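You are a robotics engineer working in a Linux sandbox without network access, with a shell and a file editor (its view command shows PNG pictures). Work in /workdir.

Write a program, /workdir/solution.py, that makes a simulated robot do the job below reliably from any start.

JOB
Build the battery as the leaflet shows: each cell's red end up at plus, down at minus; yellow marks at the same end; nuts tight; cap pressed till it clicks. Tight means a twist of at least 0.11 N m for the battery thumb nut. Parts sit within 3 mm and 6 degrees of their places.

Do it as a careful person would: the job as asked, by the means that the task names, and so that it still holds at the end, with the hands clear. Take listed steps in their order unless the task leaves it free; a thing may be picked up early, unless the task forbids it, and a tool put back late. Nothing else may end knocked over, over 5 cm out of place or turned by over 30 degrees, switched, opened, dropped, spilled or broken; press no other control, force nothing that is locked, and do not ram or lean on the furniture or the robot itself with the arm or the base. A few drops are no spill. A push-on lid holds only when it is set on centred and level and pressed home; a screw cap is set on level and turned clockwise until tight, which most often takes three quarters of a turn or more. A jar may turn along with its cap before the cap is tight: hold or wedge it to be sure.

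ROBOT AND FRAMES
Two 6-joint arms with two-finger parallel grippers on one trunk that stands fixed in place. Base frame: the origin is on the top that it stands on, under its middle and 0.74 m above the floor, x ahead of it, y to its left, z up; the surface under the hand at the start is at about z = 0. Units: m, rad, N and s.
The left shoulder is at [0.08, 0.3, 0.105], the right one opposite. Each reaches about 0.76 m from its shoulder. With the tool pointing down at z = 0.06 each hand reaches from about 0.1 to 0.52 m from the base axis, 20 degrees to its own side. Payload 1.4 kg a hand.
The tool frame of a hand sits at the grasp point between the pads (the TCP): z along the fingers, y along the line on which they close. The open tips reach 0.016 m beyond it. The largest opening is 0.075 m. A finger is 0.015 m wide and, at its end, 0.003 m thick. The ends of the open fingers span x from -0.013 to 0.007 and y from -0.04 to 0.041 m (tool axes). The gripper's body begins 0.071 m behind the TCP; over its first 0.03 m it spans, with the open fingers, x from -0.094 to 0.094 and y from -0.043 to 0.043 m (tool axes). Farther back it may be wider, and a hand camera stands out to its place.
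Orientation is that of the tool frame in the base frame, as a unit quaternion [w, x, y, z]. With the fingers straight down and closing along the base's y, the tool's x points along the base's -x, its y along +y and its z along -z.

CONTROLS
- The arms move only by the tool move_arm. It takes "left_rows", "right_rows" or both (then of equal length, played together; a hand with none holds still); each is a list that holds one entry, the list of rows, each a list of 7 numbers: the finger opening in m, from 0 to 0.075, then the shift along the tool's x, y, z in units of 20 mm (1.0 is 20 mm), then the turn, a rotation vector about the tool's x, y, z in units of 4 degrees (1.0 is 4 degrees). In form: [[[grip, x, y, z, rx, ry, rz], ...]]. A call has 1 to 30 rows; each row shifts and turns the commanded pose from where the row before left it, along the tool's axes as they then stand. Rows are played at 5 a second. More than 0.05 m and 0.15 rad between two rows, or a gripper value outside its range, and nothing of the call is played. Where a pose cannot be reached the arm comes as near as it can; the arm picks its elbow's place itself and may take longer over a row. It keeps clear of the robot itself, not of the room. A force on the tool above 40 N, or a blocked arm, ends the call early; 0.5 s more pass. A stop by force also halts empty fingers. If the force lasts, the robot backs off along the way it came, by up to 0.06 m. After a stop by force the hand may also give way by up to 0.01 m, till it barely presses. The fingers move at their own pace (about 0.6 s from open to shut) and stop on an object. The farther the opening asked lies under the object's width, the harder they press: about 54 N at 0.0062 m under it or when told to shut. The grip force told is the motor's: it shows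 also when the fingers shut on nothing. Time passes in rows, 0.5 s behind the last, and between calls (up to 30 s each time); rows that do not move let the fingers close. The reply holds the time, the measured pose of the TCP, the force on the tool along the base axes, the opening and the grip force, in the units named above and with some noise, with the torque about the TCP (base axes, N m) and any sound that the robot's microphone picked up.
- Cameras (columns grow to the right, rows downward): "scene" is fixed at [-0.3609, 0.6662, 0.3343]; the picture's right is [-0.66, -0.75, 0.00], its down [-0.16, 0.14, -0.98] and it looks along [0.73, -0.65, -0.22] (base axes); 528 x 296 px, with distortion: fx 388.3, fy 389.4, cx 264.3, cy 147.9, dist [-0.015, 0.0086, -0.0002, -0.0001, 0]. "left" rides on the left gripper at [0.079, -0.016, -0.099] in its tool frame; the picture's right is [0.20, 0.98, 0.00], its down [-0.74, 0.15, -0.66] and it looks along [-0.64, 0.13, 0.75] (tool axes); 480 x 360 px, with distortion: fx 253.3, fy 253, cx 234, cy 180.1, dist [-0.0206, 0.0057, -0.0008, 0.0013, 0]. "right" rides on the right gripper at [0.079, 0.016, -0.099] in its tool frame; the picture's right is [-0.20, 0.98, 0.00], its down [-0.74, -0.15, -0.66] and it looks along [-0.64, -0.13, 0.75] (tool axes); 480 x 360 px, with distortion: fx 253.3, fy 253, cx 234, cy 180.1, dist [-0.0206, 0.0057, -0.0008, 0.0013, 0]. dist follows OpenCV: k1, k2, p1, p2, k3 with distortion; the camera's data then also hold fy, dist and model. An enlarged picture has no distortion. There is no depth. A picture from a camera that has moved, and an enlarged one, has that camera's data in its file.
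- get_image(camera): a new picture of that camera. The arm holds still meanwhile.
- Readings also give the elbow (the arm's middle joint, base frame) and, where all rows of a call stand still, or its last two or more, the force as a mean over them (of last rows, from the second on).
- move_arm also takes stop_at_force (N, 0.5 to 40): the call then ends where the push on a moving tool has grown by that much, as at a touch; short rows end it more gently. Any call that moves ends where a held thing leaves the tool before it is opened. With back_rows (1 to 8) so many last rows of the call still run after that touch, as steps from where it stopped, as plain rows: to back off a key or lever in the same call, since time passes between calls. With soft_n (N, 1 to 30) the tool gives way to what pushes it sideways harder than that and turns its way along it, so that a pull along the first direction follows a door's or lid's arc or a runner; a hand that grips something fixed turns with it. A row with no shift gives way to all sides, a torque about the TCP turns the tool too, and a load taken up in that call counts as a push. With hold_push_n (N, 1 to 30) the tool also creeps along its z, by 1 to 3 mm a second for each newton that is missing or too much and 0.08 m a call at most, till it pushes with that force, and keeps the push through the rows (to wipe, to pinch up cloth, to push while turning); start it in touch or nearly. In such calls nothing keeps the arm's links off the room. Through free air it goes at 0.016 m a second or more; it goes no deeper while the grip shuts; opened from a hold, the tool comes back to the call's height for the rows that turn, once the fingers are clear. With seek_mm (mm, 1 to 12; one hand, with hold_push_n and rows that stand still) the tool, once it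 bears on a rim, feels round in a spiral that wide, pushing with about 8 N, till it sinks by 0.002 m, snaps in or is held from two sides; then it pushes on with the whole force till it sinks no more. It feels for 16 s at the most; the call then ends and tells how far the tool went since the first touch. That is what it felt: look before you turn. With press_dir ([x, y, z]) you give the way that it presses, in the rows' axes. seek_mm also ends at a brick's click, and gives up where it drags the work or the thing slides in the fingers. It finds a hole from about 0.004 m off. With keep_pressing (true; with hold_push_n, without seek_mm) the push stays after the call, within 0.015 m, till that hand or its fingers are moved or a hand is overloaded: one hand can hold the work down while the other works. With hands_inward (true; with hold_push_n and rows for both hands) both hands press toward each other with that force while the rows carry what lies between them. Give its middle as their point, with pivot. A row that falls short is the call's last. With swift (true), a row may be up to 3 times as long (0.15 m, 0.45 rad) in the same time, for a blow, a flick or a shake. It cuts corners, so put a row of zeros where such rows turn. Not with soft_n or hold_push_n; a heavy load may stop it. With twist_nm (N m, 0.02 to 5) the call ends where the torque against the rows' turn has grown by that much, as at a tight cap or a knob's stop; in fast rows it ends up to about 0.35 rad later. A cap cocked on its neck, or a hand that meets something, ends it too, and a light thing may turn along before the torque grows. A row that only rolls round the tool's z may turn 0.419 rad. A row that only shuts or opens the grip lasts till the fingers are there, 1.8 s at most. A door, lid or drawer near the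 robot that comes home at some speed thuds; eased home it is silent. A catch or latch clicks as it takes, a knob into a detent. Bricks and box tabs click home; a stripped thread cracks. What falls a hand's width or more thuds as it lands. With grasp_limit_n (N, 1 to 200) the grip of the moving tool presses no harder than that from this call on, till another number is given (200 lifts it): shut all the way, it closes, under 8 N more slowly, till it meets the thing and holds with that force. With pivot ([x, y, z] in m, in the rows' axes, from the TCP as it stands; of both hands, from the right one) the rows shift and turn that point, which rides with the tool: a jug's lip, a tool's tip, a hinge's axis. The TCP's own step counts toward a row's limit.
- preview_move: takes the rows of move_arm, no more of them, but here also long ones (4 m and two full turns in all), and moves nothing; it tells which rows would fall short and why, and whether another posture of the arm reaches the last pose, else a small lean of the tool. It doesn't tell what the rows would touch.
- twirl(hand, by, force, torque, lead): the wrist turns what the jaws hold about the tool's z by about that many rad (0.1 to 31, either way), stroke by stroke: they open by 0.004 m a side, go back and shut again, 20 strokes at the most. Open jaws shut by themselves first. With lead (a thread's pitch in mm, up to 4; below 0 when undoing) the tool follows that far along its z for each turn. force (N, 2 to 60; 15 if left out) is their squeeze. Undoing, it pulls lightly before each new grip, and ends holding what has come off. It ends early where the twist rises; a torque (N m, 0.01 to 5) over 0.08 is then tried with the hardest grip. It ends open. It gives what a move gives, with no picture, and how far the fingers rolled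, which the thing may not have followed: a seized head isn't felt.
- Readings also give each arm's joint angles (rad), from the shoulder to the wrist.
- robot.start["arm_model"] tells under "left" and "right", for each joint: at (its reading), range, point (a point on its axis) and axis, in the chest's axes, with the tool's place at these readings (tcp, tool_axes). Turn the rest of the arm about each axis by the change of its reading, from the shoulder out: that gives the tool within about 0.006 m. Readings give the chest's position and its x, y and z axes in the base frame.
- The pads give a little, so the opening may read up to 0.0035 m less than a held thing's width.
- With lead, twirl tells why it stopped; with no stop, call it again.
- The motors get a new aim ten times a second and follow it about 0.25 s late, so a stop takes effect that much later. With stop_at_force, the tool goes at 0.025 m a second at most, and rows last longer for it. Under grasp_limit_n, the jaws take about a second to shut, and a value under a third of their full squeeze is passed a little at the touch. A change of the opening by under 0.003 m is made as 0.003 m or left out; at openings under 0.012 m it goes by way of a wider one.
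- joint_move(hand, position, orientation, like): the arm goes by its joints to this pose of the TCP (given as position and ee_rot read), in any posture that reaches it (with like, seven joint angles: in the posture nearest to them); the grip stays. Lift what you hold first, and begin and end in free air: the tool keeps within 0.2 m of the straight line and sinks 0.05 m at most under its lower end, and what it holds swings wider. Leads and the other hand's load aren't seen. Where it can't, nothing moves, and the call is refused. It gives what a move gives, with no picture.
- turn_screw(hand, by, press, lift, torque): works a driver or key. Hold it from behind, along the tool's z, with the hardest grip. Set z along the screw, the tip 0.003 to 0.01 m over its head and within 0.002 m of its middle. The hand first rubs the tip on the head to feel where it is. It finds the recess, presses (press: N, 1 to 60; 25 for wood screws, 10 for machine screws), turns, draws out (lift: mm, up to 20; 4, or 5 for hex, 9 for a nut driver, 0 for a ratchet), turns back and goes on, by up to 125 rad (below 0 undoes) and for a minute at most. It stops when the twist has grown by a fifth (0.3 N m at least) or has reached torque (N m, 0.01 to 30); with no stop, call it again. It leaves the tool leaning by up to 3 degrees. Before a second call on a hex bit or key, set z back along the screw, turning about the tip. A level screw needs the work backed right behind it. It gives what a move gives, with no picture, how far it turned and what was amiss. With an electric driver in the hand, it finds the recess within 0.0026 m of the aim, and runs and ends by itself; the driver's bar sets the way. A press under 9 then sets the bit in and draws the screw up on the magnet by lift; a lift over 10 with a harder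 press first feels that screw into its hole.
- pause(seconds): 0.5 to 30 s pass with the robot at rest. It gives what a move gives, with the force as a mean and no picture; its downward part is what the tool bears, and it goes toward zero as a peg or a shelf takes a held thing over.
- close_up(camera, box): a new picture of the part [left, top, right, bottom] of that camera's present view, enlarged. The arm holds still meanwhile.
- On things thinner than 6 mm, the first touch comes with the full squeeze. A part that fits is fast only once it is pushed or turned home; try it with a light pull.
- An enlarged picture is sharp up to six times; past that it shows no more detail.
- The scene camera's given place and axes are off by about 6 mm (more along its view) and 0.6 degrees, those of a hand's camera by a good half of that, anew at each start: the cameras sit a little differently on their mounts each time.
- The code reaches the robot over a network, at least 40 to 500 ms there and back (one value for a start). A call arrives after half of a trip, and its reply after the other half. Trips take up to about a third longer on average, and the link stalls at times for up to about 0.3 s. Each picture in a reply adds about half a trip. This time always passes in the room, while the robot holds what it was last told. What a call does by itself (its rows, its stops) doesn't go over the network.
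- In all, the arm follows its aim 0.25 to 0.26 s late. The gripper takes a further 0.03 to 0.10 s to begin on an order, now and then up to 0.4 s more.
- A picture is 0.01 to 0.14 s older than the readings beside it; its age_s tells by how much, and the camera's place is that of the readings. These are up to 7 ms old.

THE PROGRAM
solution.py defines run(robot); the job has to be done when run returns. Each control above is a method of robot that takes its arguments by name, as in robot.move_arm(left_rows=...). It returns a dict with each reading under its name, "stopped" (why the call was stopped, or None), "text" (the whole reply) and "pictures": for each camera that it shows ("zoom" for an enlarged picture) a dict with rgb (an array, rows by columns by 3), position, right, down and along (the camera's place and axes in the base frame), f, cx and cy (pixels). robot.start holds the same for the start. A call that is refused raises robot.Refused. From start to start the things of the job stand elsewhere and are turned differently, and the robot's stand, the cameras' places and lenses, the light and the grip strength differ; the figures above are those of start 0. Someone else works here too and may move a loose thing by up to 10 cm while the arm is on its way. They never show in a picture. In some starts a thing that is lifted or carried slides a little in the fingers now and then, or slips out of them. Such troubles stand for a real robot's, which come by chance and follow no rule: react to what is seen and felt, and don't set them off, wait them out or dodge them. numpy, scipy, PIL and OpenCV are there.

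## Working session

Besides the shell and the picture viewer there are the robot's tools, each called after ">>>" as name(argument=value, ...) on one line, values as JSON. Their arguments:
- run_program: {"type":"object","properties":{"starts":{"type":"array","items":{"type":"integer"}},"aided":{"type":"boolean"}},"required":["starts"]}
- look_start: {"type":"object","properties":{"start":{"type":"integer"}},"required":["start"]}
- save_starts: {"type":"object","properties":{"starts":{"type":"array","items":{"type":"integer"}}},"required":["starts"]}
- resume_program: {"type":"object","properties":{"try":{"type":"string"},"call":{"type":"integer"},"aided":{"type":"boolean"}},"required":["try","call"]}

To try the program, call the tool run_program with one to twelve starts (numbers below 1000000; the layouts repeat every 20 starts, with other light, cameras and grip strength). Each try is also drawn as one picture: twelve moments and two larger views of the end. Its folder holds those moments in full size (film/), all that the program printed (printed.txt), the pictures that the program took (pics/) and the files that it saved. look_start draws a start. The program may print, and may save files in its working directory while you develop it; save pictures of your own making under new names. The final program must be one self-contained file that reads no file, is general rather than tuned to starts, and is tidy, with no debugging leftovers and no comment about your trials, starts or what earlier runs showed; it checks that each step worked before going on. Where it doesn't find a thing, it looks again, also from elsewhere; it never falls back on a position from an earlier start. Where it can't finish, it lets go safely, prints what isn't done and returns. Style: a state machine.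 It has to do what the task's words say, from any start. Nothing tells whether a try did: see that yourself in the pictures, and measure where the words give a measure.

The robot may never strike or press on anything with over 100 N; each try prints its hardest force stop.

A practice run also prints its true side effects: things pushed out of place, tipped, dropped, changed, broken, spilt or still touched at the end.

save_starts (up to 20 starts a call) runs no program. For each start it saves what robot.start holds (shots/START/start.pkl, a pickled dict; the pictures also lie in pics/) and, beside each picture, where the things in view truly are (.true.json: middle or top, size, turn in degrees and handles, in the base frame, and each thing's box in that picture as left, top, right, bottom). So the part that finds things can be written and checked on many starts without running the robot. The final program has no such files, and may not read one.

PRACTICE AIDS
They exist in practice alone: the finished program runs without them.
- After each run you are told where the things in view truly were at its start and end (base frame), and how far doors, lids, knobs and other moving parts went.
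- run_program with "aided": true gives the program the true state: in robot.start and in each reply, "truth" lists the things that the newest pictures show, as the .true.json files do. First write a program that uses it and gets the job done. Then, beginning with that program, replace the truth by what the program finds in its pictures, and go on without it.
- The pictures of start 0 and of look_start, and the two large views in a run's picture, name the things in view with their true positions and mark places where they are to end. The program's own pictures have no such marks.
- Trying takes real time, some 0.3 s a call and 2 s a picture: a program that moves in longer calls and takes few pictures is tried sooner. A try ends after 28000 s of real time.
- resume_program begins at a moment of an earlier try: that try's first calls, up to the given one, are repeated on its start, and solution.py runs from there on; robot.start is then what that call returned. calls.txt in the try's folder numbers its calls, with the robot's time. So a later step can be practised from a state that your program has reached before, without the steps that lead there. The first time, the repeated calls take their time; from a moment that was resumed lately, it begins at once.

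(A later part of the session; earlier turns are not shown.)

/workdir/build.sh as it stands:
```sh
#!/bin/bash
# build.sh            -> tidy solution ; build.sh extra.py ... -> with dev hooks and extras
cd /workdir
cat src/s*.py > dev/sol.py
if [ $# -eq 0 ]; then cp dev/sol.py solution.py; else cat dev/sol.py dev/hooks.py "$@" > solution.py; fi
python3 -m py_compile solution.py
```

```bash
cd /workdir && cat src/s2_shapes.py
```

```text
# ---------------------------------------------------------------------------------------------
# Shapes of the things and of the hand

COLOURS = {
    'table': (74, 113, 96), 'beige': (140, 133, 115), 'red': (198, 66, 60), 'green': (70, 118, 70),
    'orange': (208, 112, 56), 'copper': (128, 76, 42), 'yellow': (205, 165, 54), 'board': (54, 88, 60),
    'blue': (60, 100, 186), 'navy': (25, 45, 90), 'white': (230, 231, 232), 'paper': (200, 196, 184),
    'steel': (165, 166, 165), 'mirror': (108, 108, 95), 'grey': (126, 131, 137), 'shade': (90, 94, 99),
    'slate': (82, 84, 88), 'rod': (76, 88, 80), 'finger': (56, 56, 56), 'dark': (38, 38, 39)}
COLOUR_INDEX = {name: index for index, name in enumerate(COLOURS)}


class Solid:
    """Upright prism over a rounded rectangle; a very thin one is a mark on a face."""

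    def __init__(self, colour, size, radius, z, at=(0, 0), fillet=0.0, edges=True):
        self.colour = COLOUR_INDEX[colour]
        self.half = np.r_[size, z[1] - z[0]] * MM / 2
        self.centre = np.r_[at, (z[0] + z[1]) / 2] * MM
        self.radius, self.fillet, self.edges = radius * MM, fillet * MM, edges
        self.is_mark = z[1] - z[0] < 0.2
        self.faces = ((1,) if z[0] > 0 else (-1,)) if self.is_mark else (1, -1)
        self.reach = length(self.half)
        angles = np.linspace(0, 2 * math.pi, 32 if radius else 4, endpoint=False)
        normals = np.c_[np.cos(angles), np.sin(angles), 0 * angles]
        offsets = np.abs(normals[:, :2]) @ (self.half[:2] - self.radius) + self.radius
        self.normals = np.r_[normals, [EZ, -EZ]]
        self.offsets = np.r_[offsets, self.half[2], self.half[2]] + self.normals @ self.centre
        self.rim, self.outward = self.outline(int(np.clip(1.2 * sum(size), 20, 120)))

    def outline(self, count):
        """Evenly spaced points round the prism at mid height, with their outward normals."""
        quarter = np.linspace(0, math.pi / 2, 13)
        angles = np.concatenate([quarter + k * math.pi / 2 for k in range(4)] + [[2 * math.pi]])
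        signs = np.repeat([[1, 1], [-1, 1], [-1, -1], [1, -1], [1, 1]], [13, 13, 13, 13, 1], axis=0)
        path = signs * (self.half[:2] - self.radius) + self.radius * np.c_[np.cos(angles), np.sin(angles)]
        run = np.r_[0, np.cumsum(length(np.diff(path, axis=0)) + 1e-9)]
        stations = (np.arange(count) + 0.5) / count * run[-1]
        x, y, angle = (np.interp(stations, run, values) for values in (*path.T, angles))
        return np.c_[x, y, 0 * x] + self.centre, np.c_[np.cos(angle), np.sin(angle), 0 * x]

    def placed(self, pose):
        """A copy moved by a pose that keeps it upright or turns it over."""
        solid, shift = copy.copy(self), apply(pose, self.centre) - self.centre
        solid.centre, solid.rim = self.centre + shift, self.rim + shift
        solid.offsets = self.offsets + self.normals @ shift
        solid.faces = [up * round(pose[2, 2]) for up in self.faces]
        return solid

    def distance(self, points):
        """Signed distance of points from the surface."""
        over = np.abs(points - self.centre) - self.half
        flat = over[..., :2] + self.radius
        side = length(np.maximum(flat, 0)) + np.minimum(flat.max(-1), 0) - self.radius
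        return (np.hypot(np.maximum(side, 0), np.maximum(over[..., 2], 0))
                + np.minimum(np.maximum(side, over[..., 2]), 0))

    def skin(self, pitch):
        """Points on the faces, with their normals."""
        steps = [((np.arange(n) + 0.5) / n * 2 - 1) * half for half in self.half
                 for n in [max(1, round(2 * half / pitch))]]
        rim, outward = self.outline(max(8, int(4 * self.half[:2].sum() / pitch)))
        grid = np.array([(x, y, 0) for x in steps[0] for y in steps[1]]) + self.centre
        grid = grid[self.distance(grid) < 0]
        points = [grid + up * self.half[2] * EZ for up in self.faces]
        normals = [np.tile(up * EZ, (len(grid), 1)) for up in self.faces]
        if not self.is_mark:
            points += [rim + z * EZ for z in steps[2]]
            normals += [outward] * len(steps[2])
        return np.vstack(points), np.vstack(normals)

    def contour(self, eye):
        """Points on the edges as seen from the eye, and directions leading out across them."""
        facing = (self.outward * (eye - self.rim)).sum(1)
        along = np.cross(EZ, self.outward)
        points, across = [], []
        for up in self.faces:
            cap_seen = up * (eye[2] - self.centre[2]) > self.half[2]
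            loop = self.rim + up * self.half[2] * EZ
            corner = self.outward + up * EZ
            out = unit(np.cross(along, loop - eye))
            out *= np.sign((out * corner).sum(1))[:, None]
            keep = (facing > 0) != cap_seen
            if self.is_mark:
                keep = np.full(len(loop), cap_seen)
                out *= np.sign((out * self.outward).sum(1))[:, None]
            points.append((loop + self.fillet * (out - corner))[keep])
            across.append(out[keep])
        if not self.is_mark:
            count = int(np.clip(self.half[2] / MM, 2, 30))
            heights = ((np.arange(count) + 0.5) / count * 2 - 1) * (self.half[2] - self.fillet)
            bearing = math.atan2(*(eye - self.centre)[1::-1])
            for hand in (1, -1):
                out = EX
                for _ in range(3):
                    out = np.array([math.cos(bearing + hand * math.pi / 2),
                                    math.sin(bearing + hand * math.pi / 2), 0])
                    pivot = self.centre + np.sign(out) * (self.half - self.radius) + self.radius * out
                    bearing = math.atan2(*(eye - pivot)[1::-1])
                points.append(pivot + np.outer(heights, EZ))
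                across.append(np.tile(out, (count, 1)))
        return np.vstack(points), np.vstack(across)


class Hull:
    """Convex body that only hides what lies behind it."""

    def __init__(self, corners, margin):
        planes = ConvexHull(corners).equations
        self.normals, self.offsets = planes[:, :3], margin - planes[:, 3]
        self.centre = corners.mean(0)
        self.reach = length(corners - self.centre).max() + 2 * margin
        self.colour = COLOUR_INDEX['finger']


def disc(colour, diameter, z, at=(0, 0), **options):
    return Solid(colour, (diameter, diameter), diameter / 2, z, at, **options)


def layer(z, number=1):
    return z, z + 0.02 * number


class Kind:
    """A sort of thing: its solids, the coloured spots that give it away and how it can lie.

    Of a thing that is told by its top alone, only the colours that are open to the sky count.
    """

    def __init__(self, name, solids, anchors, symmetry=1, lies=(), by_top=False):
        self.name, self.solids, self.symmetry = name, solids, symmetry
        self.bulk = [solid for solid in solids if not solid.is_mark]
        self.low = np.min([solid.centre - solid.half for solid in self.bulk], axis=0)
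        self.high = np.max([solid.centre + solid.half for solid in self.bulk], axis=0)
        self.middle = (self.low + self.high) / 2
        self.radius = length(self.high - self.middle)
        self.corners = np.stack(np.meshgrid(*np.c_[self.low, self.high]), -1).reshape(-1, 3)
        self.anchors = [(COLOUR_INDEX[colour], np.array(place) * MM, area * MM * MM)
                        for colour, place, area in anchors]
        pitch = length(self.high - self.low) / 28
        rows = []
        for solid in solids:
            step = solid.half[:2].min() / 6 if solid.is_mark else pitch
            points, normals = solid.skin(step)
            bare = np.all([other.distance(points + 1e-5 * normals) > 0 for other in solids], axis=0)
            rows.append(np.c_[points, normals, np.tile((solid.colour, step ** 2), (len(points), 1))][bare])
        rows = np.vstack(rows)
        if by_top:
            above = rows[:, :3] + np.arange(1, 100, 3)[:, None, None] * MM * EZ
            rows = rows[(rows[:, 5] > 0) & np.all([solid.distance(above) > 0 for solid in self.bulk], axis=(0, 1))]
        self.patches = []
        for colour in np.unique(rows[:, 6]):
            own = rows[rows[:, 6] == colour]
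            weight = own[:, 7].sum() ** 0.3
            own = own[RANDOM.permutation(len(own))[:120]]
            self.patches.append((int(colour), own[:, :3], own[:, 3:6], weight))
        self.hull = np.vstack([points for solid in self.bulk for points in (
            solid.skin(max(pitch * 1.5, 7 * MM))[0], *(solid.rim[::3] + up * solid.half[2] * EZ for up in (1, -1)))])
        self.rests = [self.resting(frame(turn=np.array(turn) * DEG)) for turn in ((0, 0, 0), *lies)]

    def alike(self, pose, like):
        """The pose turned, as the thing's symmetry allows, to be nearest to another one."""
        angle = heading(inverse(pose) @ like)
        if self.symmetry:
            angle = round(angle * self.symmetry / (2 * math.pi)) * 2 * math.pi / self.symmetry
        return pose @ spin(angle)

    def resting(self, turn):
        """The turned thing with its middle over the origin and its lowest point at z = 0."""
        middle = apply(turn, self.middle)
        return shifted(turn, (-middle[0], -middle[1], -apply(turn, self.hull)[:, 2].min()))


ROD_X, ROD_TOP, CRADLE_TOP = 52, 96, 32
POCKETS = [(0, 12.5), (0, -12.5), (-25, 12.5), (-25, -12.5), (25, 12.5), (25, -12.5)]


def is_plus(pocket):
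    """The red rings, as the leaflet has them with the yellow end towards +x."""
    return (pocket[0] == 0) == (pocket[1] > 0)


CRADLE = Kind('cradle', [
    Solid('slate', (81.8, 58), 5, (3, CRADLE_TOP), fillet=0.6), Solid('slate', (124, 58), 8, (0, 3), fillet=0.3),
    disc('yellow', 14, (3, 19.6), (ROD_X, 0), fillet=0.4), disc('slate', 14, (3, 19.6), (-ROD_X, 0)),
    *[disc('rod', 4, (19.6, 84.4), (x, 0)) for x in (ROD_X, -ROD_X)],
    *[disc('white', 4.05, (84.4, 95), (x, 0)) for x in (ROD_X, -ROD_X)],
    *[disc('white', 2.4, (95, ROD_TOP), (x, 0), edges=False) for x in (ROD_X, -ROD_X)],
    *[disc('red' if is_plus(at) else 'white', 25.2, layer(CRADLE_TOP), at) for at in POCKETS],
    *[disc('dark', 21.6, layer(CRADLE_TOP, 2), at, edges=False) for at in POCKETS]],
    anchors=[('red', (0, 12.5, CRADLE_TOP), 120), ('yellow', (ROD_X, 0, 14), 250)])
CELL = Kind('cell', [
    disc('green', 21.3, (0, 58), fillet=0.45), disc('red', 21.22, (58, 70), fillet=0.75),
    disc('steel', 8, layer(70), edges=False), disc('steel', 17.6, layer(-0.02), edges=False)],
    anchors=[('red', (0, 0, 66), 400)], symmetry=0,
    lies=[(0, 90, 0), (180, 0, 0)])
HOLDER = Kind('top holder', [
    Solid('grey', (124, 58), 8.2, (0, 14), fillet=0.6),
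    *[disc('yellow', 10, layer(14), (47, y)) for y in (17, -17)],
    *[disc('dark', 4.6, layer(14), (x, 0)) for x in (ROD_X, -ROD_X)],
    *[Solid('shade', (39.4, 12.4), 0, layer(14), (-12.5, y)) for y in (12.5, -12.5)],
    Solid('shade', (17.4, 43.4), 0, layer(14), (22, 0))],
    anchors=[('yellow', (47, 17, 14), 78)])
BAR = Kind('link bar', [
    Solid('orange', (26, 11), 1, (2, 10), fillet=1), Solid('copper', (37.6, 10.8), 0.5, (0, 2.4), fillet=0.4)],
    anchors=[('orange', (0, 0, 6), 380)], symmetry=2, lies=[(90, 0, 0), (180, 0, 0)])
BLOCK = Kind('terminal block', [
    Solid('yellow', (8.1, 15.5), 1.5, (9.5, 22), fillet=0.85), Solid('board', (15.5, 41.7), 0.6, (0, 9.5), fillet=0.6),
    *[disc('steel', 5.4, layer(9.5), (0, y), edges=False) for y in (15, -15)]],
    anchors=[('yellow', (0, 0, 17), 200)], symmetry=2, lies=[(0, 90, 0)])
COVER = Kind('cover', [
    Solid('blue', (124, 58), 8.2, (0, 10), fillet=0.8), Solid('dark', (10.4, 18.4), 0, layer(10), (22, 0)),
    *[disc('navy', 4.7, layer(10), (x, 0)) for x in (ROD_X, -ROD_X)]],
    anchors=[('blue', (0, 0, 8), 7000)])
NUT = Kind('thumb nut', [
    disc('mirror', 17, (0, 12), edges=False), disc('steel', 17.4, layer(12)), disc('dark', 3.8, layer(12, 2))],
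    anchors=[('steel', (0, 0, 11), 230), ('dark', (0, 0, 12), 11)], symmetry=0, lies=[(0, 90, 0)])
CAP = Kind('dust cap', [Solid('red', (14, 22), 2, (0, 13), fillet=1)],
           anchors=[('red', (0, 0, 6.5), 380)], symmetry=2, lies=[(0, 90, 0), (90, 0, 0)])
KIT_TRAY = Kind('kit tray', [
    Solid('beige', (260, 220), 10, (0, 4)),
    *[Solid('beige', (244, 3.5), 0, (4, 10), (0, y)) for y in (108.2, -108.2)],
    *[Solid('beige', (3.5, 204), 0, (4, 10), (x, 0)) for x in (128.2, -128.2)],
    *[disc('beige', 6, (4, 10), (x, y), edges=False) for x in (125, -125) for y in (105, -105)]],
    anchors=[], symmetry=2)
CELL_TRAY = Kind('cell tray', [Solid('beige', (190, 150), 10, (0, 10)),
                               Solid('beige', (150, 100), 10, (10, 20), edges=False)], anchors=[], symmetry=2)
LEAFLET = Kind('leaflet', [Solid('paper', (325, 420), 0, (-150, 0), (162.5, 0))], anchors=[])
WALL = Kind('wall', [Solid('paper', (300, 3000), 0, (0, 1500), (150, 0))], anchors=[])
LEAFLET_SLOPE, LEAFLET_DEPTH = 54.5 * DEG, 0.193
TRAY_FLOOR = 4 * MM


class Thing:
    def __init__(self, kind, pose):
        self.kind, self.pose = kind, pose
        self.merit, self.doubtful = 0.0, False

    @property
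    def middle(self):
        return apply(self.pose, self.kind.middle)

    @property
    def has_fallen(self):
        return self.kind is not CELL and lean(self.pose) > 50 * DEG

    def distance(self, points):
        local = apply(inverse(self.pose), points)
        return np.min([solid.distance(local) for solid in self.kind.bulk], axis=0)

    def overlaps(self, other):
        core = (self.kind.hull + self.kind.middle) / 2
        return other.distance(apply(self.pose, core)).min() < 0


# A finger by height: the tool's z, its back and front edge in x, and its thickness.
FINGER = np.array([(16, -6, 7, 3), (7, -13, 7, 4.6), (-13, -32, 7, 7), (-33, -55, 7, 13),
                   (-55, -100, 7, 21)]) * MM
TIP_Z = FINGER[0, 0]
FULL_GAP = 0.075


def hand_hulls(gap):
    """The fingers and the gripper's body, as they hide things from the hand's camera."""
    hulls = []
    for hand in (1, -1):
        levels = [[(x, hand * (gap / 2 + y), z) for x in (back, front) for y in (0, thickness)]
                  for z, back, front, thickness in FINGER]
        hulls += [Hull(np.vstack(levels[i:j]), 0.7 * MM) for i, j in ((0, 3), (2, 5))]
    body = [(x, y, z) for x in (-0.105, 0.008) for y in (-0.065, 0.065) for z in (-0.054, -0.095)]
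    return hulls + [Hull(np.array(body), 2 * MM)]


def hand_spheres(gap):
    """Spheres (x, y, z, radius) that fill the hand and its camera."""
    spheres = []
    for z in np.r_[14.5:0:-3.5, -2:-20:-5, -24:-55:-9] * MM:
        back, front, thickness = (np.interp(-z, -FINGER[:, 0], FINGER[:, k]) for k in (1, 2, 3))
        radius = thickness / 2
        for x in np.linspace(back + radius, front - radius, 2 + int((front - back) / (1.5 * thickness))):
            spheres += [(x, hand * (gap / 2 + radius), z, radius) for hand in (1, -1)]
    spheres += [(x, y, z, 0.011) for x in np.linspace(-0.096, -0.002, 7)
                for y in np.linspace(-0.038, 0.038, 6) for z in (-0.066, -0.088)]
    spheres += [(x, y, -0.111, 0.02) for x, y in ((0.082, 0.014), (0.082, -0.014), (0.045, 0), (0.01, 0))]
    return np.array(spheres)


# The room that the robot keeps free round its hand when it nears itself, as spheres.
HAND_BULK = np.array([(-0.002, 0, -0.005, 0.025), (-0.025, 0, -0.065, 0.088), (-0.075, 0, -0.075, 0.04),
                      (0.08, 0, -0.11, 0.035), (0.025, 0, -0.115, 0.03)])
```

```bash
cd /workdir && ./build.sh dev/drop.py && ls runs | tail -5
```

```text
063_start135
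063_start137
063_start138
063_start139
064_start0
```

>>> run_program(starts=[1,5,9,13], aided=true)

```text
start 1: the program ran to its end; ended at 1590 s after 863 calls; force stops 0; side effects: none; picture: runs/065_start1/film.png
truly, at the start (base frame, m): cell cradle middle [0.322, 0.08, 0.048], turned -144.0 degrees; round cell middle [0.272, 0.402, 0.039], turned -90.0 degrees; round cell middle [0.332, 0.403, 0.039], turned -90.0 degrees; round cell middle [0.206, 0.351, 0.035], turned 69.0 degrees; round cell middle [0.332, 0.345, 0.039], turned -90.0 degrees; round cell middle [0.245, 0.237, 0.035], turned 125.0 degrees; round cell middle [0.332, 0.287, 0.039], turned -90.0 degrees; link bar middle [0.254, -0.294, 0.005], turned 79.0 degrees; link bar middle [0.272, -0.231, 0.009], turned -20.0 degrees; top holder middle [0.27, -0.09, 0.011], turned -89.0 degrees; terminal block middle [0.319, -0.22, 0.015], turned -170.0 degrees; battery cover middle [0.36, -0.089, 0.009], turned -89.0 degrees; battery thumb nut middle [0.38, -0.186, 0.01], turned -89.0 degrees; battery thumb nut middle [0.426, -0.261, 0.006], turned -143.0 degrees; dust cap middle [0.399, -0.218, 0.011], turned -100.0 degrees; cell tray middle [0.294, 0.345, 0.01], turned -90.0 degrees
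truly, at the end (base frame, m): cell cradle middle [0.322, 0.08, 0.048], turned -144.0 degrees; round cell middle [0.272, 0.402, 0.039], turned -90.0 degrees; round cell middle [0.332, 0.403, 0.039], turned -90.0 degrees; round cell middle [0.206, 0.351, 0.035], turned 69.0 degrees; round cell middle [0.332, 0.345, 0.039], turned -90.0 degrees; round cell middle [0.131, 0.123, 0.01], turned 110.0 degrees; round cell middle [0.383, -0.377, 0.035], turned -149.0 degrees; link bar middle [0.254, -0.294, 0.005], turned 79.0 degrees; link bar middle [0.336, 0.596, 0.005], turned -53.0 degrees; top holder middle [0.267, -0.088, 0.011], turned -90.0 degrees; battery cover middle [0.361, -0.088, 0.009], turned -89.0 degrees; battery thumb nut middle [0.42, -0.316, 0.006], turned 150.0 degrees; dust cap middle [0.199, 0.046, 0.007], turned -74.0 degrees; battery kit tray middle [0.303, -0.14, 0.005], turned -89.0 degrees; cell tray middle [0.294, 0.345, 0.01], turned -90.0 degrees; battery leaflet middle [0.536, 0.125, 0.133], turned -92.0 degrees
['bar ok 86s', 'nut ok 75s', 'cell ok 76s', 'cap ok 128s', 'block FAIL 80s', 'cell ok 64s', 'bar ok 16s', 'nut ok 393s']

start 5: the program ran to its end; ended at 2176 s after 1488 calls; force stops 0; side effects: none; picture: runs/065_start5/film.png
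truly, at the start (base frame, m): cell cradle middle [0.295, 0.123, 0.048], turned -22.0 degrees; round cell middle [0.238, 0.408, 0.039], turned 106.0 degrees; round cell middle [0.348, 0.384, 0.039], turned 123.0 degrees; round cell middle [0.242, 0.343, 0.039], turned 129.0 degrees; round cell middle [0.332, 0.345, 0.039], turned -90.0 degrees; round cell middle [0.248, 0.298, 0.039], turned -112.0 degrees; round cell middle [0.332, 0.288, 0.039], turned -90.0 degrees; link bar middle [0.142, -0.229, 0.005], turned 21.0 degrees; link bar middle [0.268, -0.198, 0.009], turned -90.0 degrees; top holder middle [0.272, -0.08, 0.011], turned -90.0 degrees; terminal block middle [0.322, -0.178, 0.015], turned -90.0 degrees; battery cover middle [0.362, -0.08, 0.009], turned -90.0 degrees; battery thumb nut middle [0.38, -0.178, 0.01], turned -90.0 degrees; battery thumb nut middle [0.419, -0.265, 0.008], turned 15.0 degrees; dust cap middle [0.382, -0.229, 0.011], turned 81.0 degrees; cell tray middle [0.294, 0.345, 0.01], turned -90.0 degrees
truly, at the end (base frame, m): cell cradle middle [0.296, 0.125, 0.048], turned -21.0 degrees; round cell middle [0.238, 0.408, 0.039], turned 106.0 degrees; round cell middle [0.348, 0.384, 0.039], turned 123.0 degrees; round cell middle [0.242, 0.343, 0.039], turned 129.0 degrees; round cell middle [0.332, 0.345, 0.039], turned -90.0 degrees; round cell middle [0.403, 0.232, 0.01], turned -19.0 degrees; round cell middle [0.144, 0.013, 0.035], turned -146.0 degrees; link bar middle [0.211, 0.089, 0.005], turned 28.0 degrees; link bar middle [0.45, 0.108, 0.014], turned -41.0 degrees; top holder middle [0.272, -0.08, 0.011], turned -90.0 degrees; terminal block middle [0.243, -0.315, 0.011], turned 127.0 degrees; battery cover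 middle [0.362, -0.079, 0.009], turned -90.0 degrees; battery thumb nut middle [0.212, 0.193, 0.006], turned -45.0 degrees; battery thumb nut middle [0.42, -0.264, 0.008], turned 15.0 degrees; dust cap middle [0.248, 0.057, 0.007], turned -101.0 degrees; cell tray middle [0.294, 0.345, 0.01], turned -90.0 degrees
['bar ok 303s', 'nut ok 19s', 'cell ok 34s', 'cap ok 15s', 'block ok 48s', 'cell ok 29s', 'bar FAIL 782s', 'nut ok 108s']

start 9: the program ran to its end; ended at 2794 s after 1384 calls; force stops 0; side effects: none; picture: runs/065_start9/film.png
truly, at the start (base frame, m): cell cradle middle [0.336, 0.059, 0.048], turned 131.0 degrees; round cell middle [0.235, 0.323, 0.039], turned 120.0 degrees; round cell middle [0.411, 0.426, 0.011], turned 90.0 degrees; round cell middle [0.272, 0.295, 0.039], turned -90.0 degrees; round cell middle [0.332, 0.295, 0.039], turned -90.0 degrees; round cell middle [0.242, 0.214, 0.039], turned -175.0 degrees; round cell middle [0.301, 0.216, 0.039], turned -41.0 degrees; link bar middle [0.376, -0.24, 0.009], turned 3.0 degrees; top holder middle [0.256, -0.138, 0.011], turned -89.0 degrees; terminal block middle [0.308, -0.235, 0.015], turned -89.0 degrees; battery cover middle [0.346, -0.136, 0.009], turned -89.0 degrees; battery thumb nut middle [0.29, -0.282, 0.01], turned 160.0 degrees; dust cap middle [0.379, -0.293, 0.011], turned -151.0 degrees; cell tray middle [0.294, 0.295, 0.01], turned -90.0 degrees; battery kit tray middle [0.289, -0.187, 0.005], turned -89.0 degrees; battery leaflet middle [0.572, 0.087, 0.133], turned -93.0 degrees
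truly, at the end (base frame, m): cell cradle middle [0.336, 0.059, 0.048], turned 131.0 degrees; round cell middle [0.235, 0.323, 0.039], turned 120.0 degrees; round cell middle [0.411, 0.426, 0.011], turned 90.0 degrees; round cell middle [0.272, 0.295, 0.039], turned -90.0 degrees; round cell middle [0.332, 0.295, 0.039], turned -91.0 degrees; round cell middle [0.313, -0.464, 0.01], turned -79.0 degrees; round cell middle [0.366, 0.512, 0.01], turned -131.0 degrees; link bar middle [0.43, 0.201, 0.005], turned 9.0 degrees; link bar middle [0.375, -0.378, 0.005], turned -87.0 degrees; top holder middle [0.256, -0.136, 0.011], turned -89.0 degrees; terminal block middle [0.261, 0.184, 0.008], turned -130.0 degrees; battery cover middle [0.346, -0.135, 0.009], turned -89.0 degrees; battery thumb nut middle [0.223, 0.103, 0.009], turned 38.0 degrees; battery thumb nut middle [0.24, -0.048, 0.009], turned -146.0 degrees; dust cap middle [0.222, 0.078, 0.007], turned 60.0 degrees; battery kit tray middle [0.289, -0.186, 0.005], turned -89.0 degrees
['bar ok 18s', 'nut FAIL 272s', 'cell ok 32s', 'cap ok 97s', 'block FAIL 123s', 'cell ok 49s', 'bar ok 24s', 'nut FAIL 1004s']

start 13: the program ran to its end; ended at 743 s after 537 calls; force stops 0; side effects: none; picture: runs/065_start13/film.png
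truly, at the start (base frame, m): cell cradle middle [0.34, 0.096, 0.048], turned 69.0 degrees; round cell middle [0.253, 0.334, 0.039], turned 53.0 degrees; round cell middle [0.315, 0.371, 0.039], turned 88.0 degrees; round cell middle [0.272, 0.295, 0.039], turned -90.0 degrees; round cell middle [0.332, 0.295, 0.039], turned -90.0 degrees; round cell middle [0.257, 0.258, 0.039], turned -27.0 degrees; round cell middle [0.332, 0.238, 0.039], turned -90.0 degrees; top holder middle [0.272, -0.13, 0.011], turned -90.0 degrees; terminal block middle [0.267, -0.234, 0.015], turned 93.0 degrees; battery cover middle [0.362, -0.13, 0.009], turned -90.0 degrees; battery thumb nut middle [0.367, -0.235, 0.01], turned 29.0 degrees; battery thumb nut middle [0.411, -0.32, 0.006], turned -119.0 degrees; dust cap middle [0.374, -0.287, 0.011], turned -98.0 degrees; cell tray middle [0.294, 0.295, 0.01], turned -90.0 degrees; battery kit tray middle [0.304, -0.18, 0.005], turned -90.0 degrees; battery leaflet middle [0.539, 0.062, 0.133], turned -88.0 degrees
truly, at the end (base frame, m): cell cradle middle [0.34, 0.096, 0.048], turned 69.0 degrees; round cell middle [0.253, 0.334, 0.039], turned 53.0 degrees; round cell middle [0.315, 0.371, 0.039], turned 88.0 degrees; round cell middle [0.272, 0.295, 0.039], turned -90.0 degrees; round cell middle [0.332, 0.295, 0.039], turned -90.0 degrees; round cell middle [0.257, 0.258, 0.039], turned -27.0 degrees; round cell middle [0.336, 0.468, 0.035], turned -109.0 degrees; link bar middle [0.377, -0.204, 0.009], turned -119.0 degrees; link bar middle [0.143, -0.052, 0.005], turned 14.0 degrees; top holder middle [0.273, -0.129, 0.011], turned -90.0 degrees; terminal block middle [0.372, -0.373, 0.011], turned 40.0 degrees; battery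 cover middle [0.364, -0.124, 0.009], turned -87.0 degrees; battery thumb nut middle [0.458, 0.331, 0.006], turned -106.0 degrees; battery thumb nut middle [0.411, -0.32, 0.006], turned -119.0 degrees; cell tray middle [0.294, 0.295, 0.01], turned -90.0 degrees; battery kit tray middle [0.306, -0.179, 0.005], turned -90.0 degrees
['bar FAIL 83s', 'nut ok 24s', 'cell ok 18s', 'cap ok 16s', 'block ok 17s', 'cell ok 26s', 'bar ok 14s', 'nut ok 16s']
```

```bash
cd /workdir; for s in 1 13; do echo == $s; grep -v -E "refit|hold |^(take|carry|recover|choose_part)|sink" runs/065_start$s/dev.txt | cut -c1-170 | grep -v stock; done
```

```text
== 1
survey #0 t0 r0 
calibrate #16 t28 r18 
   plan link bar r2(26,-23) r0(21,9) l0(21,9) l0(32,8)
   #129 move_arm {} {'heard': 'thud'}
DROP link bar #130 [185.0, 138.0, 0.0]
   #138 examined [83.0, 209.0, 0.0] link bar 0.89 at [99.0, 204.0, 8.0] lean 90
      truth [116.0, 202.0, 6.0] tilt 90
right #138 t251 r129 
   way link bar l30/26(10,21) l45/26(11,7)
examine #164 t295 r145 
   #170 examined [108.0, 71.0, 6.0] link bar 0.81 at [110.0, 73.0, 7.0] lean 5
      truth [124.0, 71.0, 5.0] tilt 0
   plan link bar l5(11,7) l0(32,8)
RESULT bar ok 86s
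   plan thumb nut r1(37,-18) r0(21,9) l0(21,9) l0(27,5)
   #215 move_arm {} {'heard': 'thud'}
DROP thumb nut #216 [254.0, -105.0, 0.0]
   #224 examined [195.0, -126.0, 4.0] thumb nut 0.55 at [191.0, -111.0, 4.0] lean 52
      truth [271.0, -109.0, 22.0] tilt 27
right #224 t396 r194 
   way thumb nut r7/17(19,-11) r44/17(16,4)
  !! Setback: the thumb nut is no longer where it was
   plan thumb nut l1(26,-11) l0(27,5)
RESULT nut ok 75s
   plan cell l0(23,24) l0(32,8)
   #278 move_arm {} {'heard': 'thud'}
DROP cell #279 [375.0, 111.0, -0.0]
examine #307 t549 r325 
   #314 examined [97.0, 194.0, 10.0] cell 0.70 at [97.0, 193.0, 10.0] lean 90
      truth [113.0, 190.0, 11.0] tilt 90
   plan cell l15(9,16) l15(20,5) l45(20,5) l45(22,11) l0(22,11) l0(32,8)
RESULT cell ok 76s
   plan dust cap r16(39,-21) r15(22,11) l0(22,11) l0(29,7)
DROP dust cap #363 [269.0, -101.0, 0.0]
   #371 examined [270.0, -98.0, 18.0] dust cap 0.95 at [273.0, -100.0, 26.0] lean 101
      truth [284.0, -105.0, 25.0] tilt 102
right #371 t659 r374 
  !! Setback: no way was found to right the dust cap
examine #371 t659 r407 
   #377 examined [273.0, -100.0, 26.0] dust cap 1.00 at [272.0, -101.0, 28.0] lean 103
      truth [284.0, -105.0, 25.0] tilt 102
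right #377 t697 r417 
   way dust cap r37/22(27,-10) r51/22(13,-2)
examine #405 t745 r448 
   #411 examined [130.0, -13.0, 11.0] dust cap 0.97 at [132.0, -11.0, 7.0] lean 2
      truth [146.0, -14.0, 7.0] tilt 0
   plan dust cap l2(13,-1) l0(29,7)
RESULT cap ok 128s
   plan terminal block r0(31,-21) r0(29,7)
DROP terminal block #463 [261.0, -105.0, -0.0]
   #470 examined [253.0, -107.0, 18.0] terminal block 0.82 at [251.0, -111.0, 23.0] lean 133
      truth [263.0, -116.0, 23.0] tilt 133
right #470 t844 r495 
  !! Setback: no way was found to right the terminal block
examine #470 t844 r511 
   #475 examined [251.0, -111.0, 23.0] terminal block 0.85 at [251.0, -111.0, 24.0] lean 133
      truth [263.0, -116.0, 23.0] tilt 133
right #475 t868 r520 
  !! Setback: no way was found to right the terminal block
examine #475 t868 r537 
   #480 examined [251.0, -111.0, 24.0] terminal block 0.89 at [251.0, -111.0, 24.0] lean 133
      truth [263.0, -116.0, 23.0] tilt 133
right #480 t894 r545 
  !! Setback: no way was found to right the terminal block
examine #480 t894 r563 
   #485 examined [251.0, -111.0, 24.0] terminal block 0.85 at [250.0, -112.0, 25.0] lean 133
      truth [263.0, -116.0, 23.0] tilt 133
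right #485 t917 r572 
  !! Setback: no way was found to right the terminal block
RESULT block FAIL 80s
   plan cell l1(32,30) l0(32,8)
   #504 move_arm {} {'heard': 'thud'}
DROP cell #505 [283.0, -108.0, 0.0]
examine #509 t974 r605 
   #514 examined [347.0, -233.0, 13.0] cell 0.78 at [346.0, -233.0, 15.0] lean 89
      truth [354.0, -237.0, 15.0] tilt 90
   plan cell r30(38,-22) r60(32,-30) r0(32,-30) r0(32,8)
   #525 move_arm {} {'stopped': 'stopped in row 5 (right hand): the held thing left the tool; the commanded pose is now the measured one', 'stopped in row 5 (right hand)'
  !! Setback: the right arm was stopped in row 5 (right hand): the held thing left the tool; the commanded pose is now the measured one
  !! Setback: the cell has slipped out of the fingers
examine #531 t1008 r621 
   #536 examined [340.0, -232.0, 14.0] cell 0.81 at [339.0, -232.0, 15.0] lean 89
      truth [348.0, -237.0, 15.0] tilt 90
   plan cell r29(37,-22) r60(32,-30) r0(32,-30) r0(32,8)
RESULT cell ok 64s
   plan link bar l0(11,6) l0(32,8)
DROP link bar #581 [363.0, 405.0, 0.0]
   plan link bar l1(36,41) l0(32,8)
RESULT bar ok 16s
   plan thumb nut l0(12,-8) l0(27,5)
DROP thumb nut #631 [318.0, -84.0, -0.0]
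   #638 examined [356.0, -55.0, 14.0] None
      truth [375.0, -46.0, 22.0] tilt 90
   #645 examined [278.0, 33.0, 3.0] None
      truth [375.0, -46.0, 22.0] tilt 90
   #650 examined [278.0, -143.0, 18.0] None
      truth [375.0, -46.0, 22.0] tilt 90
   #655 examined [195.0, -98.0, 4.0] None
      truth [375.0, -46.0, 22.0] tilt 90
   #662 examined [321.0, -112.0, 7.0] None
      truth [375.0, -46.0, 22.0] tilt 90
   #667 examined [386.0, -49.0, 4.0] None
      truth [375.0, -46.0, 22.0] tilt 90
   #675 examined [256.0, 61.0, 3.0] None
      truth [375.0, -46.0, 22.0] tilt 90
   #681 examined [264.0, 55.0, 92.0] None
      truth [375.0, -46.0, 22.0] tilt 90
   plan thumb nut r1(42,-26) r0(13,3) l0(13,3) l0(27,5)
RESULT nut ok 393s
  !! ['bar ok 86s', 'nut ok 75s', 'cell ok 76s', 'cap ok 128s', 'block FAIL 80s', 'cell ok 64s', 'bar ok 16s', 'nut ok 393s']
end #863 r867
== 13
survey #0 t0 r0 
calibrate #16 t24 r16 
   plan link bar r15(13,-21) r15(15,-1) l0(15,-1) l0(31,9)
   #129 move_arm {} {'heard': 'thud'}
DROP link bar #130 [345.0, -207.0, 0.0]
examine #133 t183 r108 
   #139 examined [356.0, -209.0, 9.0] link bar 0.90 at [355.0, -209.0, 11.0] lean 178
      truth [362.0, -213.0, 9.0] tilt 180
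right #139 t191 r113 
   way link bar r45/38(35,-21) r30/38(36,-38)
  !! Setback: the fingers missed the link bar
examine #156 t220 r130 
   #162 examined [356.0, -209.0, 10.0] link bar 0.97 at [373.0, -200.0, 9.0] lean 180
      truth [379.0, -205.0, 9.0] tilt 180
right #162 t226 r135 
  !! Setback: no way was found to right the link bar
examine #162 t226 r147 
   #167 examined [373.0, -200.0, 9.0] link bar 0.87 at [372.0, -201.0, 10.0] lean 173
      truth [379.0, -205.0, 9.0] tilt 180
right #167 t246 r154 
  !! Setback: no way was found to right the link bar
examine #167 t246 r166 
   #172 examined [372.0, -201.0, 10.0] link bar 0.95 at [372.0, -200.0, 10.0] lean 174
      truth [379.0, -205.0, 9.0] tilt 180
right #172 t264 r172 
  !! Setback: no way was found to right the link bar
RESULT bar FAIL 83s
   plan thumb nut r0(36,-23) r0(15,-1) l0(15,-1) l0(35,15)
   #189 move_arm {} {'heard': 'thud'}
DROP thumb nut #190 [311.0, -118.0, -0.0]
   plan thumb nut l0(32,-11) l0(35,15)
RESULT nut ok 24s
   plan cell l0(32,24) l0(32,10)
   #243 move_arm {} {'heard': 'thud'}
DROP cell #244 [391.0, 70.0, 0.0]
   plan cell l0(40,7) l0(32,10)
RESULT cell ok 18s
   plan dust cap r14(37,-28) r15(20,8) l0(20,8) l0(34,12)
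   #292 move_arm {} {'heard': 'thud'}
DROP dust cap #293 [299.0, -139.0, -0.0]
   plan dust cap r45(32,-16) r45(20,8) l0(20,8) l0(34,12)
RESULT cap ok 16s
   plan terminal block r0(26,-23) r0(20,8) l0(20,8) l0(34,12)
   #341 move_arm {} {'heard': 'thud'}
DROP terminal block #342 [290.0, -136.0, 0.0]
   plan terminal block r0(39,-24) r0(20,8) l0(20,8) l0(34,12)
RESULT block ok 17s
   plan cell l0(30,-0) l0(32,10)
   #399 move_arm {} {'heard': 'thud'}
DROP cell #400 [278.0, 336.0, -0.0]
   #408 examined [297.0, 319.0, 20.0] cell 0.85 at [286.0, 333.0, 39.0] lean 1
      truth [302.0, 330.0, 39.0] tilt 0
   plan cell l1(29,33) l0(32,10)
RESULT cell ok 26s
   plan link bar r0(26,-27) r0(18,7) l0(18,7) l0(31,9)
   #454 move_arm {} {'heard': 'thud'}
DROP link bar #455 [279.0, -203.0, 0.0]
   plan link bar r0(27,-18) r0(18,7) l0(18,7) l0(31,9)
RESULT bar ok 14s
   plan thumb nut l0(20,2) l0(35,15)
   #504 move_arm {} {'heard': 'thud'}
DROP thumb nut #505 [373.0, 349.0, 0.0]
   plan thumb nut l0(38,30) l0(35,15)
RESULT nut ok 16s
  !! ['bar FAIL 83s', 'nut ok 24s', 'cell ok 18s', 'cap ok 16s', 'block ok 17s', 'cell ok 26s', 'bar ok 14s', 'nut ok 16s']
end #537 r395
```

```bash
cd /workdir && for s in 5 9; do echo == $s; grep -v -E "refit|hold |^(take|carry|recover|choose_part|right|examine)|sink" runs/065_start$s/dev.txt | cut -c1-150 | grep -v stock; done
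```

```text
== 5
survey #0 t0 r0 
calibrate #16 t23 r16 
   plan link bar r1(27,-20) r0(25,5) l0(25,5) l0(29,14)
DROP link bar #140 [347.0, 118.0, 0.0]
   #159 examined [290.0, 107.0, 32.0] None
      truth [450.0, 108.0, 14.0] tilt 133
   plan link bar r29(14,-23) r30(25,5) l0(25,5) l0(29,14)
RESULT bar ok 303s
   plan thumb nut r0(38,-18) r0(25,5) l0(25,5) l0(34,10)
DROP thumb nut #372 [335.0, -160.0, -0.0]
   plan thumb nut r15(36,-16) r15(25,5) l0(25,5) l0(34,10)
RESULT nut ok 19s
   plan cell l0(33,29) l0(30,13)
DROP cell #426 [296.0, 82.0, -0.0]
   #439 examined [196.0, 32.0, 0.0] cell 0.71 at [228.0, 22.0, 10.0] lean 89
   plan cell l44(26,1) l45(16,13) l0(16,13) l0(30,13)
RESULT cell ok 34s
   plan dust cap r14(38,-23) r15(16,13) l0(16,13) l0(31,11)
   #484 move_arm {} {'heard': 'thud'}
DROP dust cap #485 [319.0, -110.0, 0.0]
   plan dust cap l2(32,-10) l0(31,11)
  !! Setback: the left arm cannot reach far enough
RESULT cap ok 15s
   plan terminal block r15(32,-18) r15(15,9) l0(15,9) l0(31,11)
   #533 move_arm {} {'heard': 'thud'}
DROP terminal block #534 [336.0, -160.0, 0.0]
   #540 examined [358.0, -149.0, 4.0] terminal block 0.83 at [357.0, -152.0, 21.0] lean 19
   plan terminal block r34(36,-15) r15(15,9) l0(15,9) l0(31,11)
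  !! Setback: the fingers missed the terminal block
   #561 examined [356.0, -151.0, 21.0] terminal block 0.73 at [356.0, -153.0, 22.0] lean 18
   plan terminal block r33(36,-15) r15(15,9) l0(15,9) l0(31,11)
RESULT block ok 48s
   plan cell l0(24,30) l0(30,13)
   #606 move_arm {} {'heard': 'thud'}
DROP cell #607 [331.0, 322.0, 0.0]
   #615 examined [444.0, 325.0, 8.0] cell 0.87 at [444.0, 325.0, 12.0] lean 89
   plan cell l5(43,36) l0(19,10) l30(19,10) l60(15,9) l0(15,9) l0(30,13)
RESULT cell ok 29s
   #661 examined [263.0, 124.0, 32.0] None
   #666 examined [292.0, 137.0, 32.0] None
   #679 examined [325.0, 121.0, 32.0] None
   plan link bar l0(11,-12) l0(29,14)
   #843 move_arm {} {'heard': 'thud'}
DROP link bar #844 [213.0, 108.0, -0.0]
   #852 examined [293.0, 135.0, 32.0] None
   #857 examined [306.0, 106.0, 32.0] None
   #862 examined [264.0, 122.0, 32.0] None
   #1029 examined [207.0, 88.0, 4.0] link bar 0.92 at [207.0, 89.0, 6.0] lean 179
   way link bar l45/38(21,9) l30/38(20,17)
  !! Setback: the left arm was kept from its goal
  !! Setback: there is no free way for the left arm
   #1297 examined [323.0, 131.0, 32.0] None
   #1303 examined [280.0, 147.0, 32.0] None
   #1308 examined [293.0, 118.0, 32.0] None
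   #1363 examined [448.0, 128.0, 0.0] link bar 0.50 at [450.0, 108.0, 12.0] lean 133
  !! Setback: no way was found to right the link bar
   #1368 examined [450.0, 108.0, 12.0] link bar 0.81 at [447.0, 109.0, 15.0] lean 134
  !! Setback: no way was found to right the link bar
RESULT bar FAIL 782s
   plan thumb nut r2(42,-27) r0(30,4) l0(30,4) l0(34,10)
  !! Setback: the thumb nut lies otherwise than was thought
   plan thumb nut r0(34,-32) r0(30,4) l0(30,4) l0(34,10)
   #1390 move_arm {} {'heard': 'thud'}
DROP thumb nut #1391 [292.0, 64.0, 0.0]
   #1400 examined [231.0, 127.0, 3.0] None
      truth [439.0, 67.0, 6.0] tilt 0
   #1405 examined [247.0, 162.0, 3.0] None
      truth [439.0, 67.0, 6.0] tilt 0
   #1410 examined [242.0, 141.0, 92.0] None
      truth [439.0, 67.0, 6.0] tilt 0
   #1415 examined [280.0, 97.0, 22.0] None
      truth [439.0, 67.0, 6.0] tilt 0
   #1421 examined [339.0, -22.0, 14.0] None
      truth [439.0, 67.0, 6.0] tilt 0
   #1429 examined [303.0, 100.0, 32.0] None
      truth [439.0, 67.0, 6.0] tilt 0
   #1434 examined [341.0, 106.0, 84.0] None
      truth [439.0, 67.0, 6.0] tilt 0
   #1440 examined [346.0, -98.0, 13.0] None
      truth [420.0, -264.0, 8.0] tilt 19
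   #1457 examined [445.0, 66.0, 9.0] thumb nut 0.55 at [436.0, 69.0, 8.0] lean 1
      truth [439.0, 67.0, 6.0] tilt 0
   plan thumb nut l30(44,7) l30(30,4) l0(30,4) l0(34,10)
RESULT nut ok 108s
  !! ['bar ok 303s', 'nut ok 19s', 'cell ok 34s', 'cap ok 15s', 'block ok 48s', 'cell ok 29s', 'bar FAIL 782s', 'nut ok 108s']
end #1488 r952
== 9
survey #0 t0 r0 
calibrate #16 t28 r18 
   plan link bar r15(38,-24) r15(25,-1) l0(25,-1) l0(33,4)
DROP link bar #279 [264.0, -237.0, 0.0]
   plan link bar r14(26,-24) r15(25,-1) l0(25,-1) l0(33,4)
RESULT bar ok 18s
   plan thumb nut l0(19,-13) l0(30,10)
   #330 move_arm {} {'heard': 'thud'}
DROP thumb nut #331 [288.0, 2.0, 0.0]
   #337 examined [323.0, -82.0, 15.0] None
      truth [290.0, -282.0, 10.0] tilt 0
   #343 examined [262.0, -81.0, 19.0] None
      truth [240.0, -50.0, 9.0] tilt 90
   #349 examined [233.0, -50.0, 0.0] None
      truth [240.0, -50.0, 9.0] tilt 90
   #355 examined [325.0, 55.0, 32.0] None
      truth [290.0, -282.0, 10.0] tilt 0
   #362 examined [289.0, 100.0, 3.0] None
      truth [290.0, -282.0, 10.0] tilt 0
   #369 examined [187.0, -181.0, 4.0] thumb nut 0.47 at [183.0, -192.0, 2.0] lean 44
      truth [290.0, -282.0, 10.0] tilt 0
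   plan thumb nut r2(18,-19) r45(24,11) l0(24,11) l0(30,10)
  !! Setback: the thumb nut is no longer where it was
   #381 examined [312.0, -112.0, 4.0] None
      truth [290.0, -282.0, 10.0] tilt 0
   #389 examined [274.0, -135.0, 19.0] None
      truth [290.0, -282.0, 10.0] tilt 0
   #398 examined [187.0, -181.0, 4.0] thumb nut 0.58 at [183.0, -153.0, -2.0] lean 46
      truth [290.0, -282.0, 10.0] tilt 0
  !! Setback: no way was found to bring the thumb nut to its place
   #405 examined [246.0, -36.0, 0.0] None
      truth [240.0, -50.0, 9.0] tilt 90
   #410 examined [313.0, -111.0, 6.0] None
      truth [290.0, -282.0, 10.0] tilt 0
   #416 examined [326.0, 22.0, 22.0] None
      truth [290.0, -282.0, 10.0] tilt 0
   #422 examined [350.0, 31.0, 32.0] None
      truth [290.0, -282.0, 10.0] tilt 0
   #428 examined [387.0, -86.0, 5.0] None
      truth [290.0, -282.0, 10.0] tilt 0
   #438 examined [232.0, -58.0, 1.0] thumb nut 0.46 at [235.0, -72.0, 14.0] lean 57
      truth [240.0, -50.0, 9.0] tilt 90
  !! Setback: no way was found to right the thumb nut
   #443 examined [235.0, -72.0, 14.0] None
      truth [240.0, -50.0, 9.0] tilt 90
  !! Setback: the thumb nut is not where it seemed to be
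RESULT nut FAIL 272s
   #454 examined [310.0, 41.0, 18.0] None
      truth [301.0, 216.0, 39.0] tilt 0
   #565 examined [448.0, 444.0, 0.0] cell 0.65 at [404.0, 430.0, 13.0] lean 93
      truth [411.0, 426.0, 11.0] tilt 90
   plan cell l0(29,22) l0(32,5)
DROP cell #586 [353.0, 283.0, 0.0]
   #593 examined [293.0, 258.0, 20.0] cell 0.71 at [322.0, 265.0, 14.0] lean 95
      truth [328.0, 263.0, 15.0] tilt 90
   plan cell l12(36,27) l15(27,47) l45(27,47) l45(42,18) l0(42,18) l0(32,5)
RESULT cell ok 32s
   plan dust cap r30(38,-29) r30(24,-2) l0(24,-2) l0(32,8)
   #641 move_arm {} {'heard': 'thud'}
DROP dust cap #642 [166.0, 96.0, -0.0]
   plan dust cap l1(19,13) l0(32,8)
  !! Setback: the dust cap is no longer where it was
   #657 examined [192.0, 124.0, 10.0] dust cap 1.00 at [191.0, 125.0, 11.0] lean 89
      truth [196.0, 123.0, 11.0] tilt 90
   way dust cap r45/14(19,13) r31/14(26,6)
   #693 examined [257.0, 59.0, 9.0] dust cap 1.00 at [258.0, 58.0, 6.0] lean 3
      truth [262.0, 56.0, 7.0] tilt 90
   plan dust cap l3(26,6) l0(32,8)
RESULT cap ok 97s
   plan terminal block r16(31,-23) r15(25,2) l0(25,2) l0(32,8)
DROP terminal block #740 [252.0, 80.0, 0.0]
   #747 examined [264.0, 199.0, 0.0] terminal block 0.69 at [258.0, 186.0, 7.0] lean 91
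      truth [261.0, 184.0, 8.0] tilt 90
  !! Setback: no way was found to right the terminal block
   #752 examined [258.0, 186.0, 7.0] terminal block 0.76 at [258.0, 186.0, 8.0] lean 88
      truth [261.0, 184.0, 8.0] tilt 90
  !! Setback: no way was found to right the terminal block
   #757 examined [258.0, 186.0, 8.0] terminal block 0.73 at [258.0, 185.0, 10.0] lean 89
      truth [261.0, 184.0, 8.0] tilt 90
  !! Setback: no way was found to right the terminal block
   #762 examined [258.0, 185.0, 10.0] terminal block 0.73 at [257.0, 186.0, 9.0] lean 92
      truth [261.0, 184.0, 8.0] tilt 90
  !! Setback: no way was found to right the terminal block
RESULT block FAIL 123s
   plan cell l0(24,22) l0(32,5)
DROP cell #784 [238.0, -131.0, 0.0]
   #800 examined [258.0, -290.0, 13.0] cell 0.72 at [255.0, -287.0, 17.0] lean 90
      truth [259.0, -287.0, 15.0] tilt 90
   plan cell r1(22,-30) r0(28,-2) l45(28,-2) l45(29,0) l0(29,0) l0(32,5)
RESULT cell ok 49s
   plan link bar r16(12,-19) r15(29,0) l0(29,0) l0(33,4)
DROP link bar #850 [336.0, 49.0, 0.0]
   plan link bar l30(44,10) l30(29,0) l0(29,0) l0(33,4)
RESULT bar ok 24s
   plan thumb nut r0(29,-28) r0(29,0) l0(29,0) l0(30,10)
  !! Setback: the thumb nut is no longer where it was
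   #897 examined [190.0, -232.0, 4.0] thumb nut 0.46 at [182.0, -221.0, 1.0] lean 49
      truth [297.0, -302.0, 10.0] tilt 0
   plan thumb nut r14(29,-30) r15(29,0) l0(29,0) l0(30,10)
   #913 move_arm {} {'heard': 'thud'}
DROP thumb nut #914 [326.0, -16.0, -0.0]
   #921 examined [279.0, 86.0, 3.0] None
      truth [223.0, 103.0, 9.0] tilt 90
   #926 examined [326.0, 23.0, 19.0] thumb nut 0.54 at [333.0, 26.0, 24.0] lean 33
      truth [223.0, 103.0, 9.0] tilt 90
  !! Setback: no way was found to bring the thumb nut to its place
   #934 examined [274.0, -85.0, 19.0] None
      truth [240.0, -48.0, 9.0] tilt 90
   #940 examined [282.0, 88.0, 3.0] None
      truth [223.0, 103.0, 9.0] tilt 90
   #945 examined [293.0, 61.0, 19.0] None
      truth [223.0, 103.0, 9.0] tilt 90
   #951 examined [322.0, -80.0, 15.0] None
      truth [223.0, 103.0, 9.0] tilt 90
   #956 examined [326.0, 23.0, 18.0] thumb nut 0.54 at [331.0, 29.0, 24.0] lean 33
      truth [223.0, 103.0, 9.0] tilt 90
  !! Setback: no way was found to bring the thumb nut to its place
   #962 examined [327.0, 21.0, 17.0] None
      truth [223.0, 103.0, 9.0] tilt 90
   #967 examined [351.0, 1.0, 3.0] None
      truth [223.0, 103.0, 9.0] tilt 90
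   #973 examined [341.0, -91.0, 15.0] None
      truth [223.0, 103.0, 9.0] tilt 90
   #979 examined [363.0, 21.0, 92.0] None
      truth [223.0, 103.0, 9.0] tilt 90
   #986 examined [238.0, -44.0, 0.0] None
      truth [240.0, -48.0, 9.0] tilt 90
   #993 examined [226.0, 116.0, 0.0] None
      truth [223.0, 103.0, 9.0] tilt 90
   #999 examined [282.0, 91.0, 3.0] None
      truth [223.0, 103.0, 9.0] tilt 90
   #1004 examined [293.0, 61.0, 20.0] None
      truth [223.0, 103.0, 9.0] tilt 90
  !! Setback: no way was found to bring the thumb nut to its place
   #1171 examined [188.0, -210.0, 4.0] thumb nut 0.48 at [184.0, -191.0, 1.0] lean 36
      truth [223.0, 103.0, 9.0] tilt 90
   #1180 examined [87.0, -267.0, 0.0] None
      truth [223.0, 103.0, 9.0] tilt 90
   #1187 examined [324.0, -173.0, 15.0] None
      truth [223.0, 103.0, 9.0] tilt 90
   #1196 examined [313.0, -133.0, 4.0] None
      truth [223.0, 103.0, 9.0] tilt 90
   #1204 examined [372.0, -170.0, 15.0] None
      truth [223.0, 103.0, 9.0] tilt 90
   #1212 examined [171.0, -257.0, 0.0] None
      truth [223.0, 103.0, 9.0] tilt 90
   #1221 examined [57.0, -203.0, 0.0] None
      truth [223.0, 103.0, 9.0] tilt 90
   #1227 examined [237.0, -33.0, 0.0] None
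      truth [240.0, -48.0, 9.0] tilt 90
  !! Setback: no way was found to bring the thumb nut to its place
RESULT nut FAIL 1004s
  !! ['bar ok 18s', 'nut FAIL 272s', 'cell ok 32s', 'cap ok 97s', 'block FAIL 123s', 'cell ok 49s', 'bar ok 24s', 'nut FAIL 1004s']
end #1384 r2196
```

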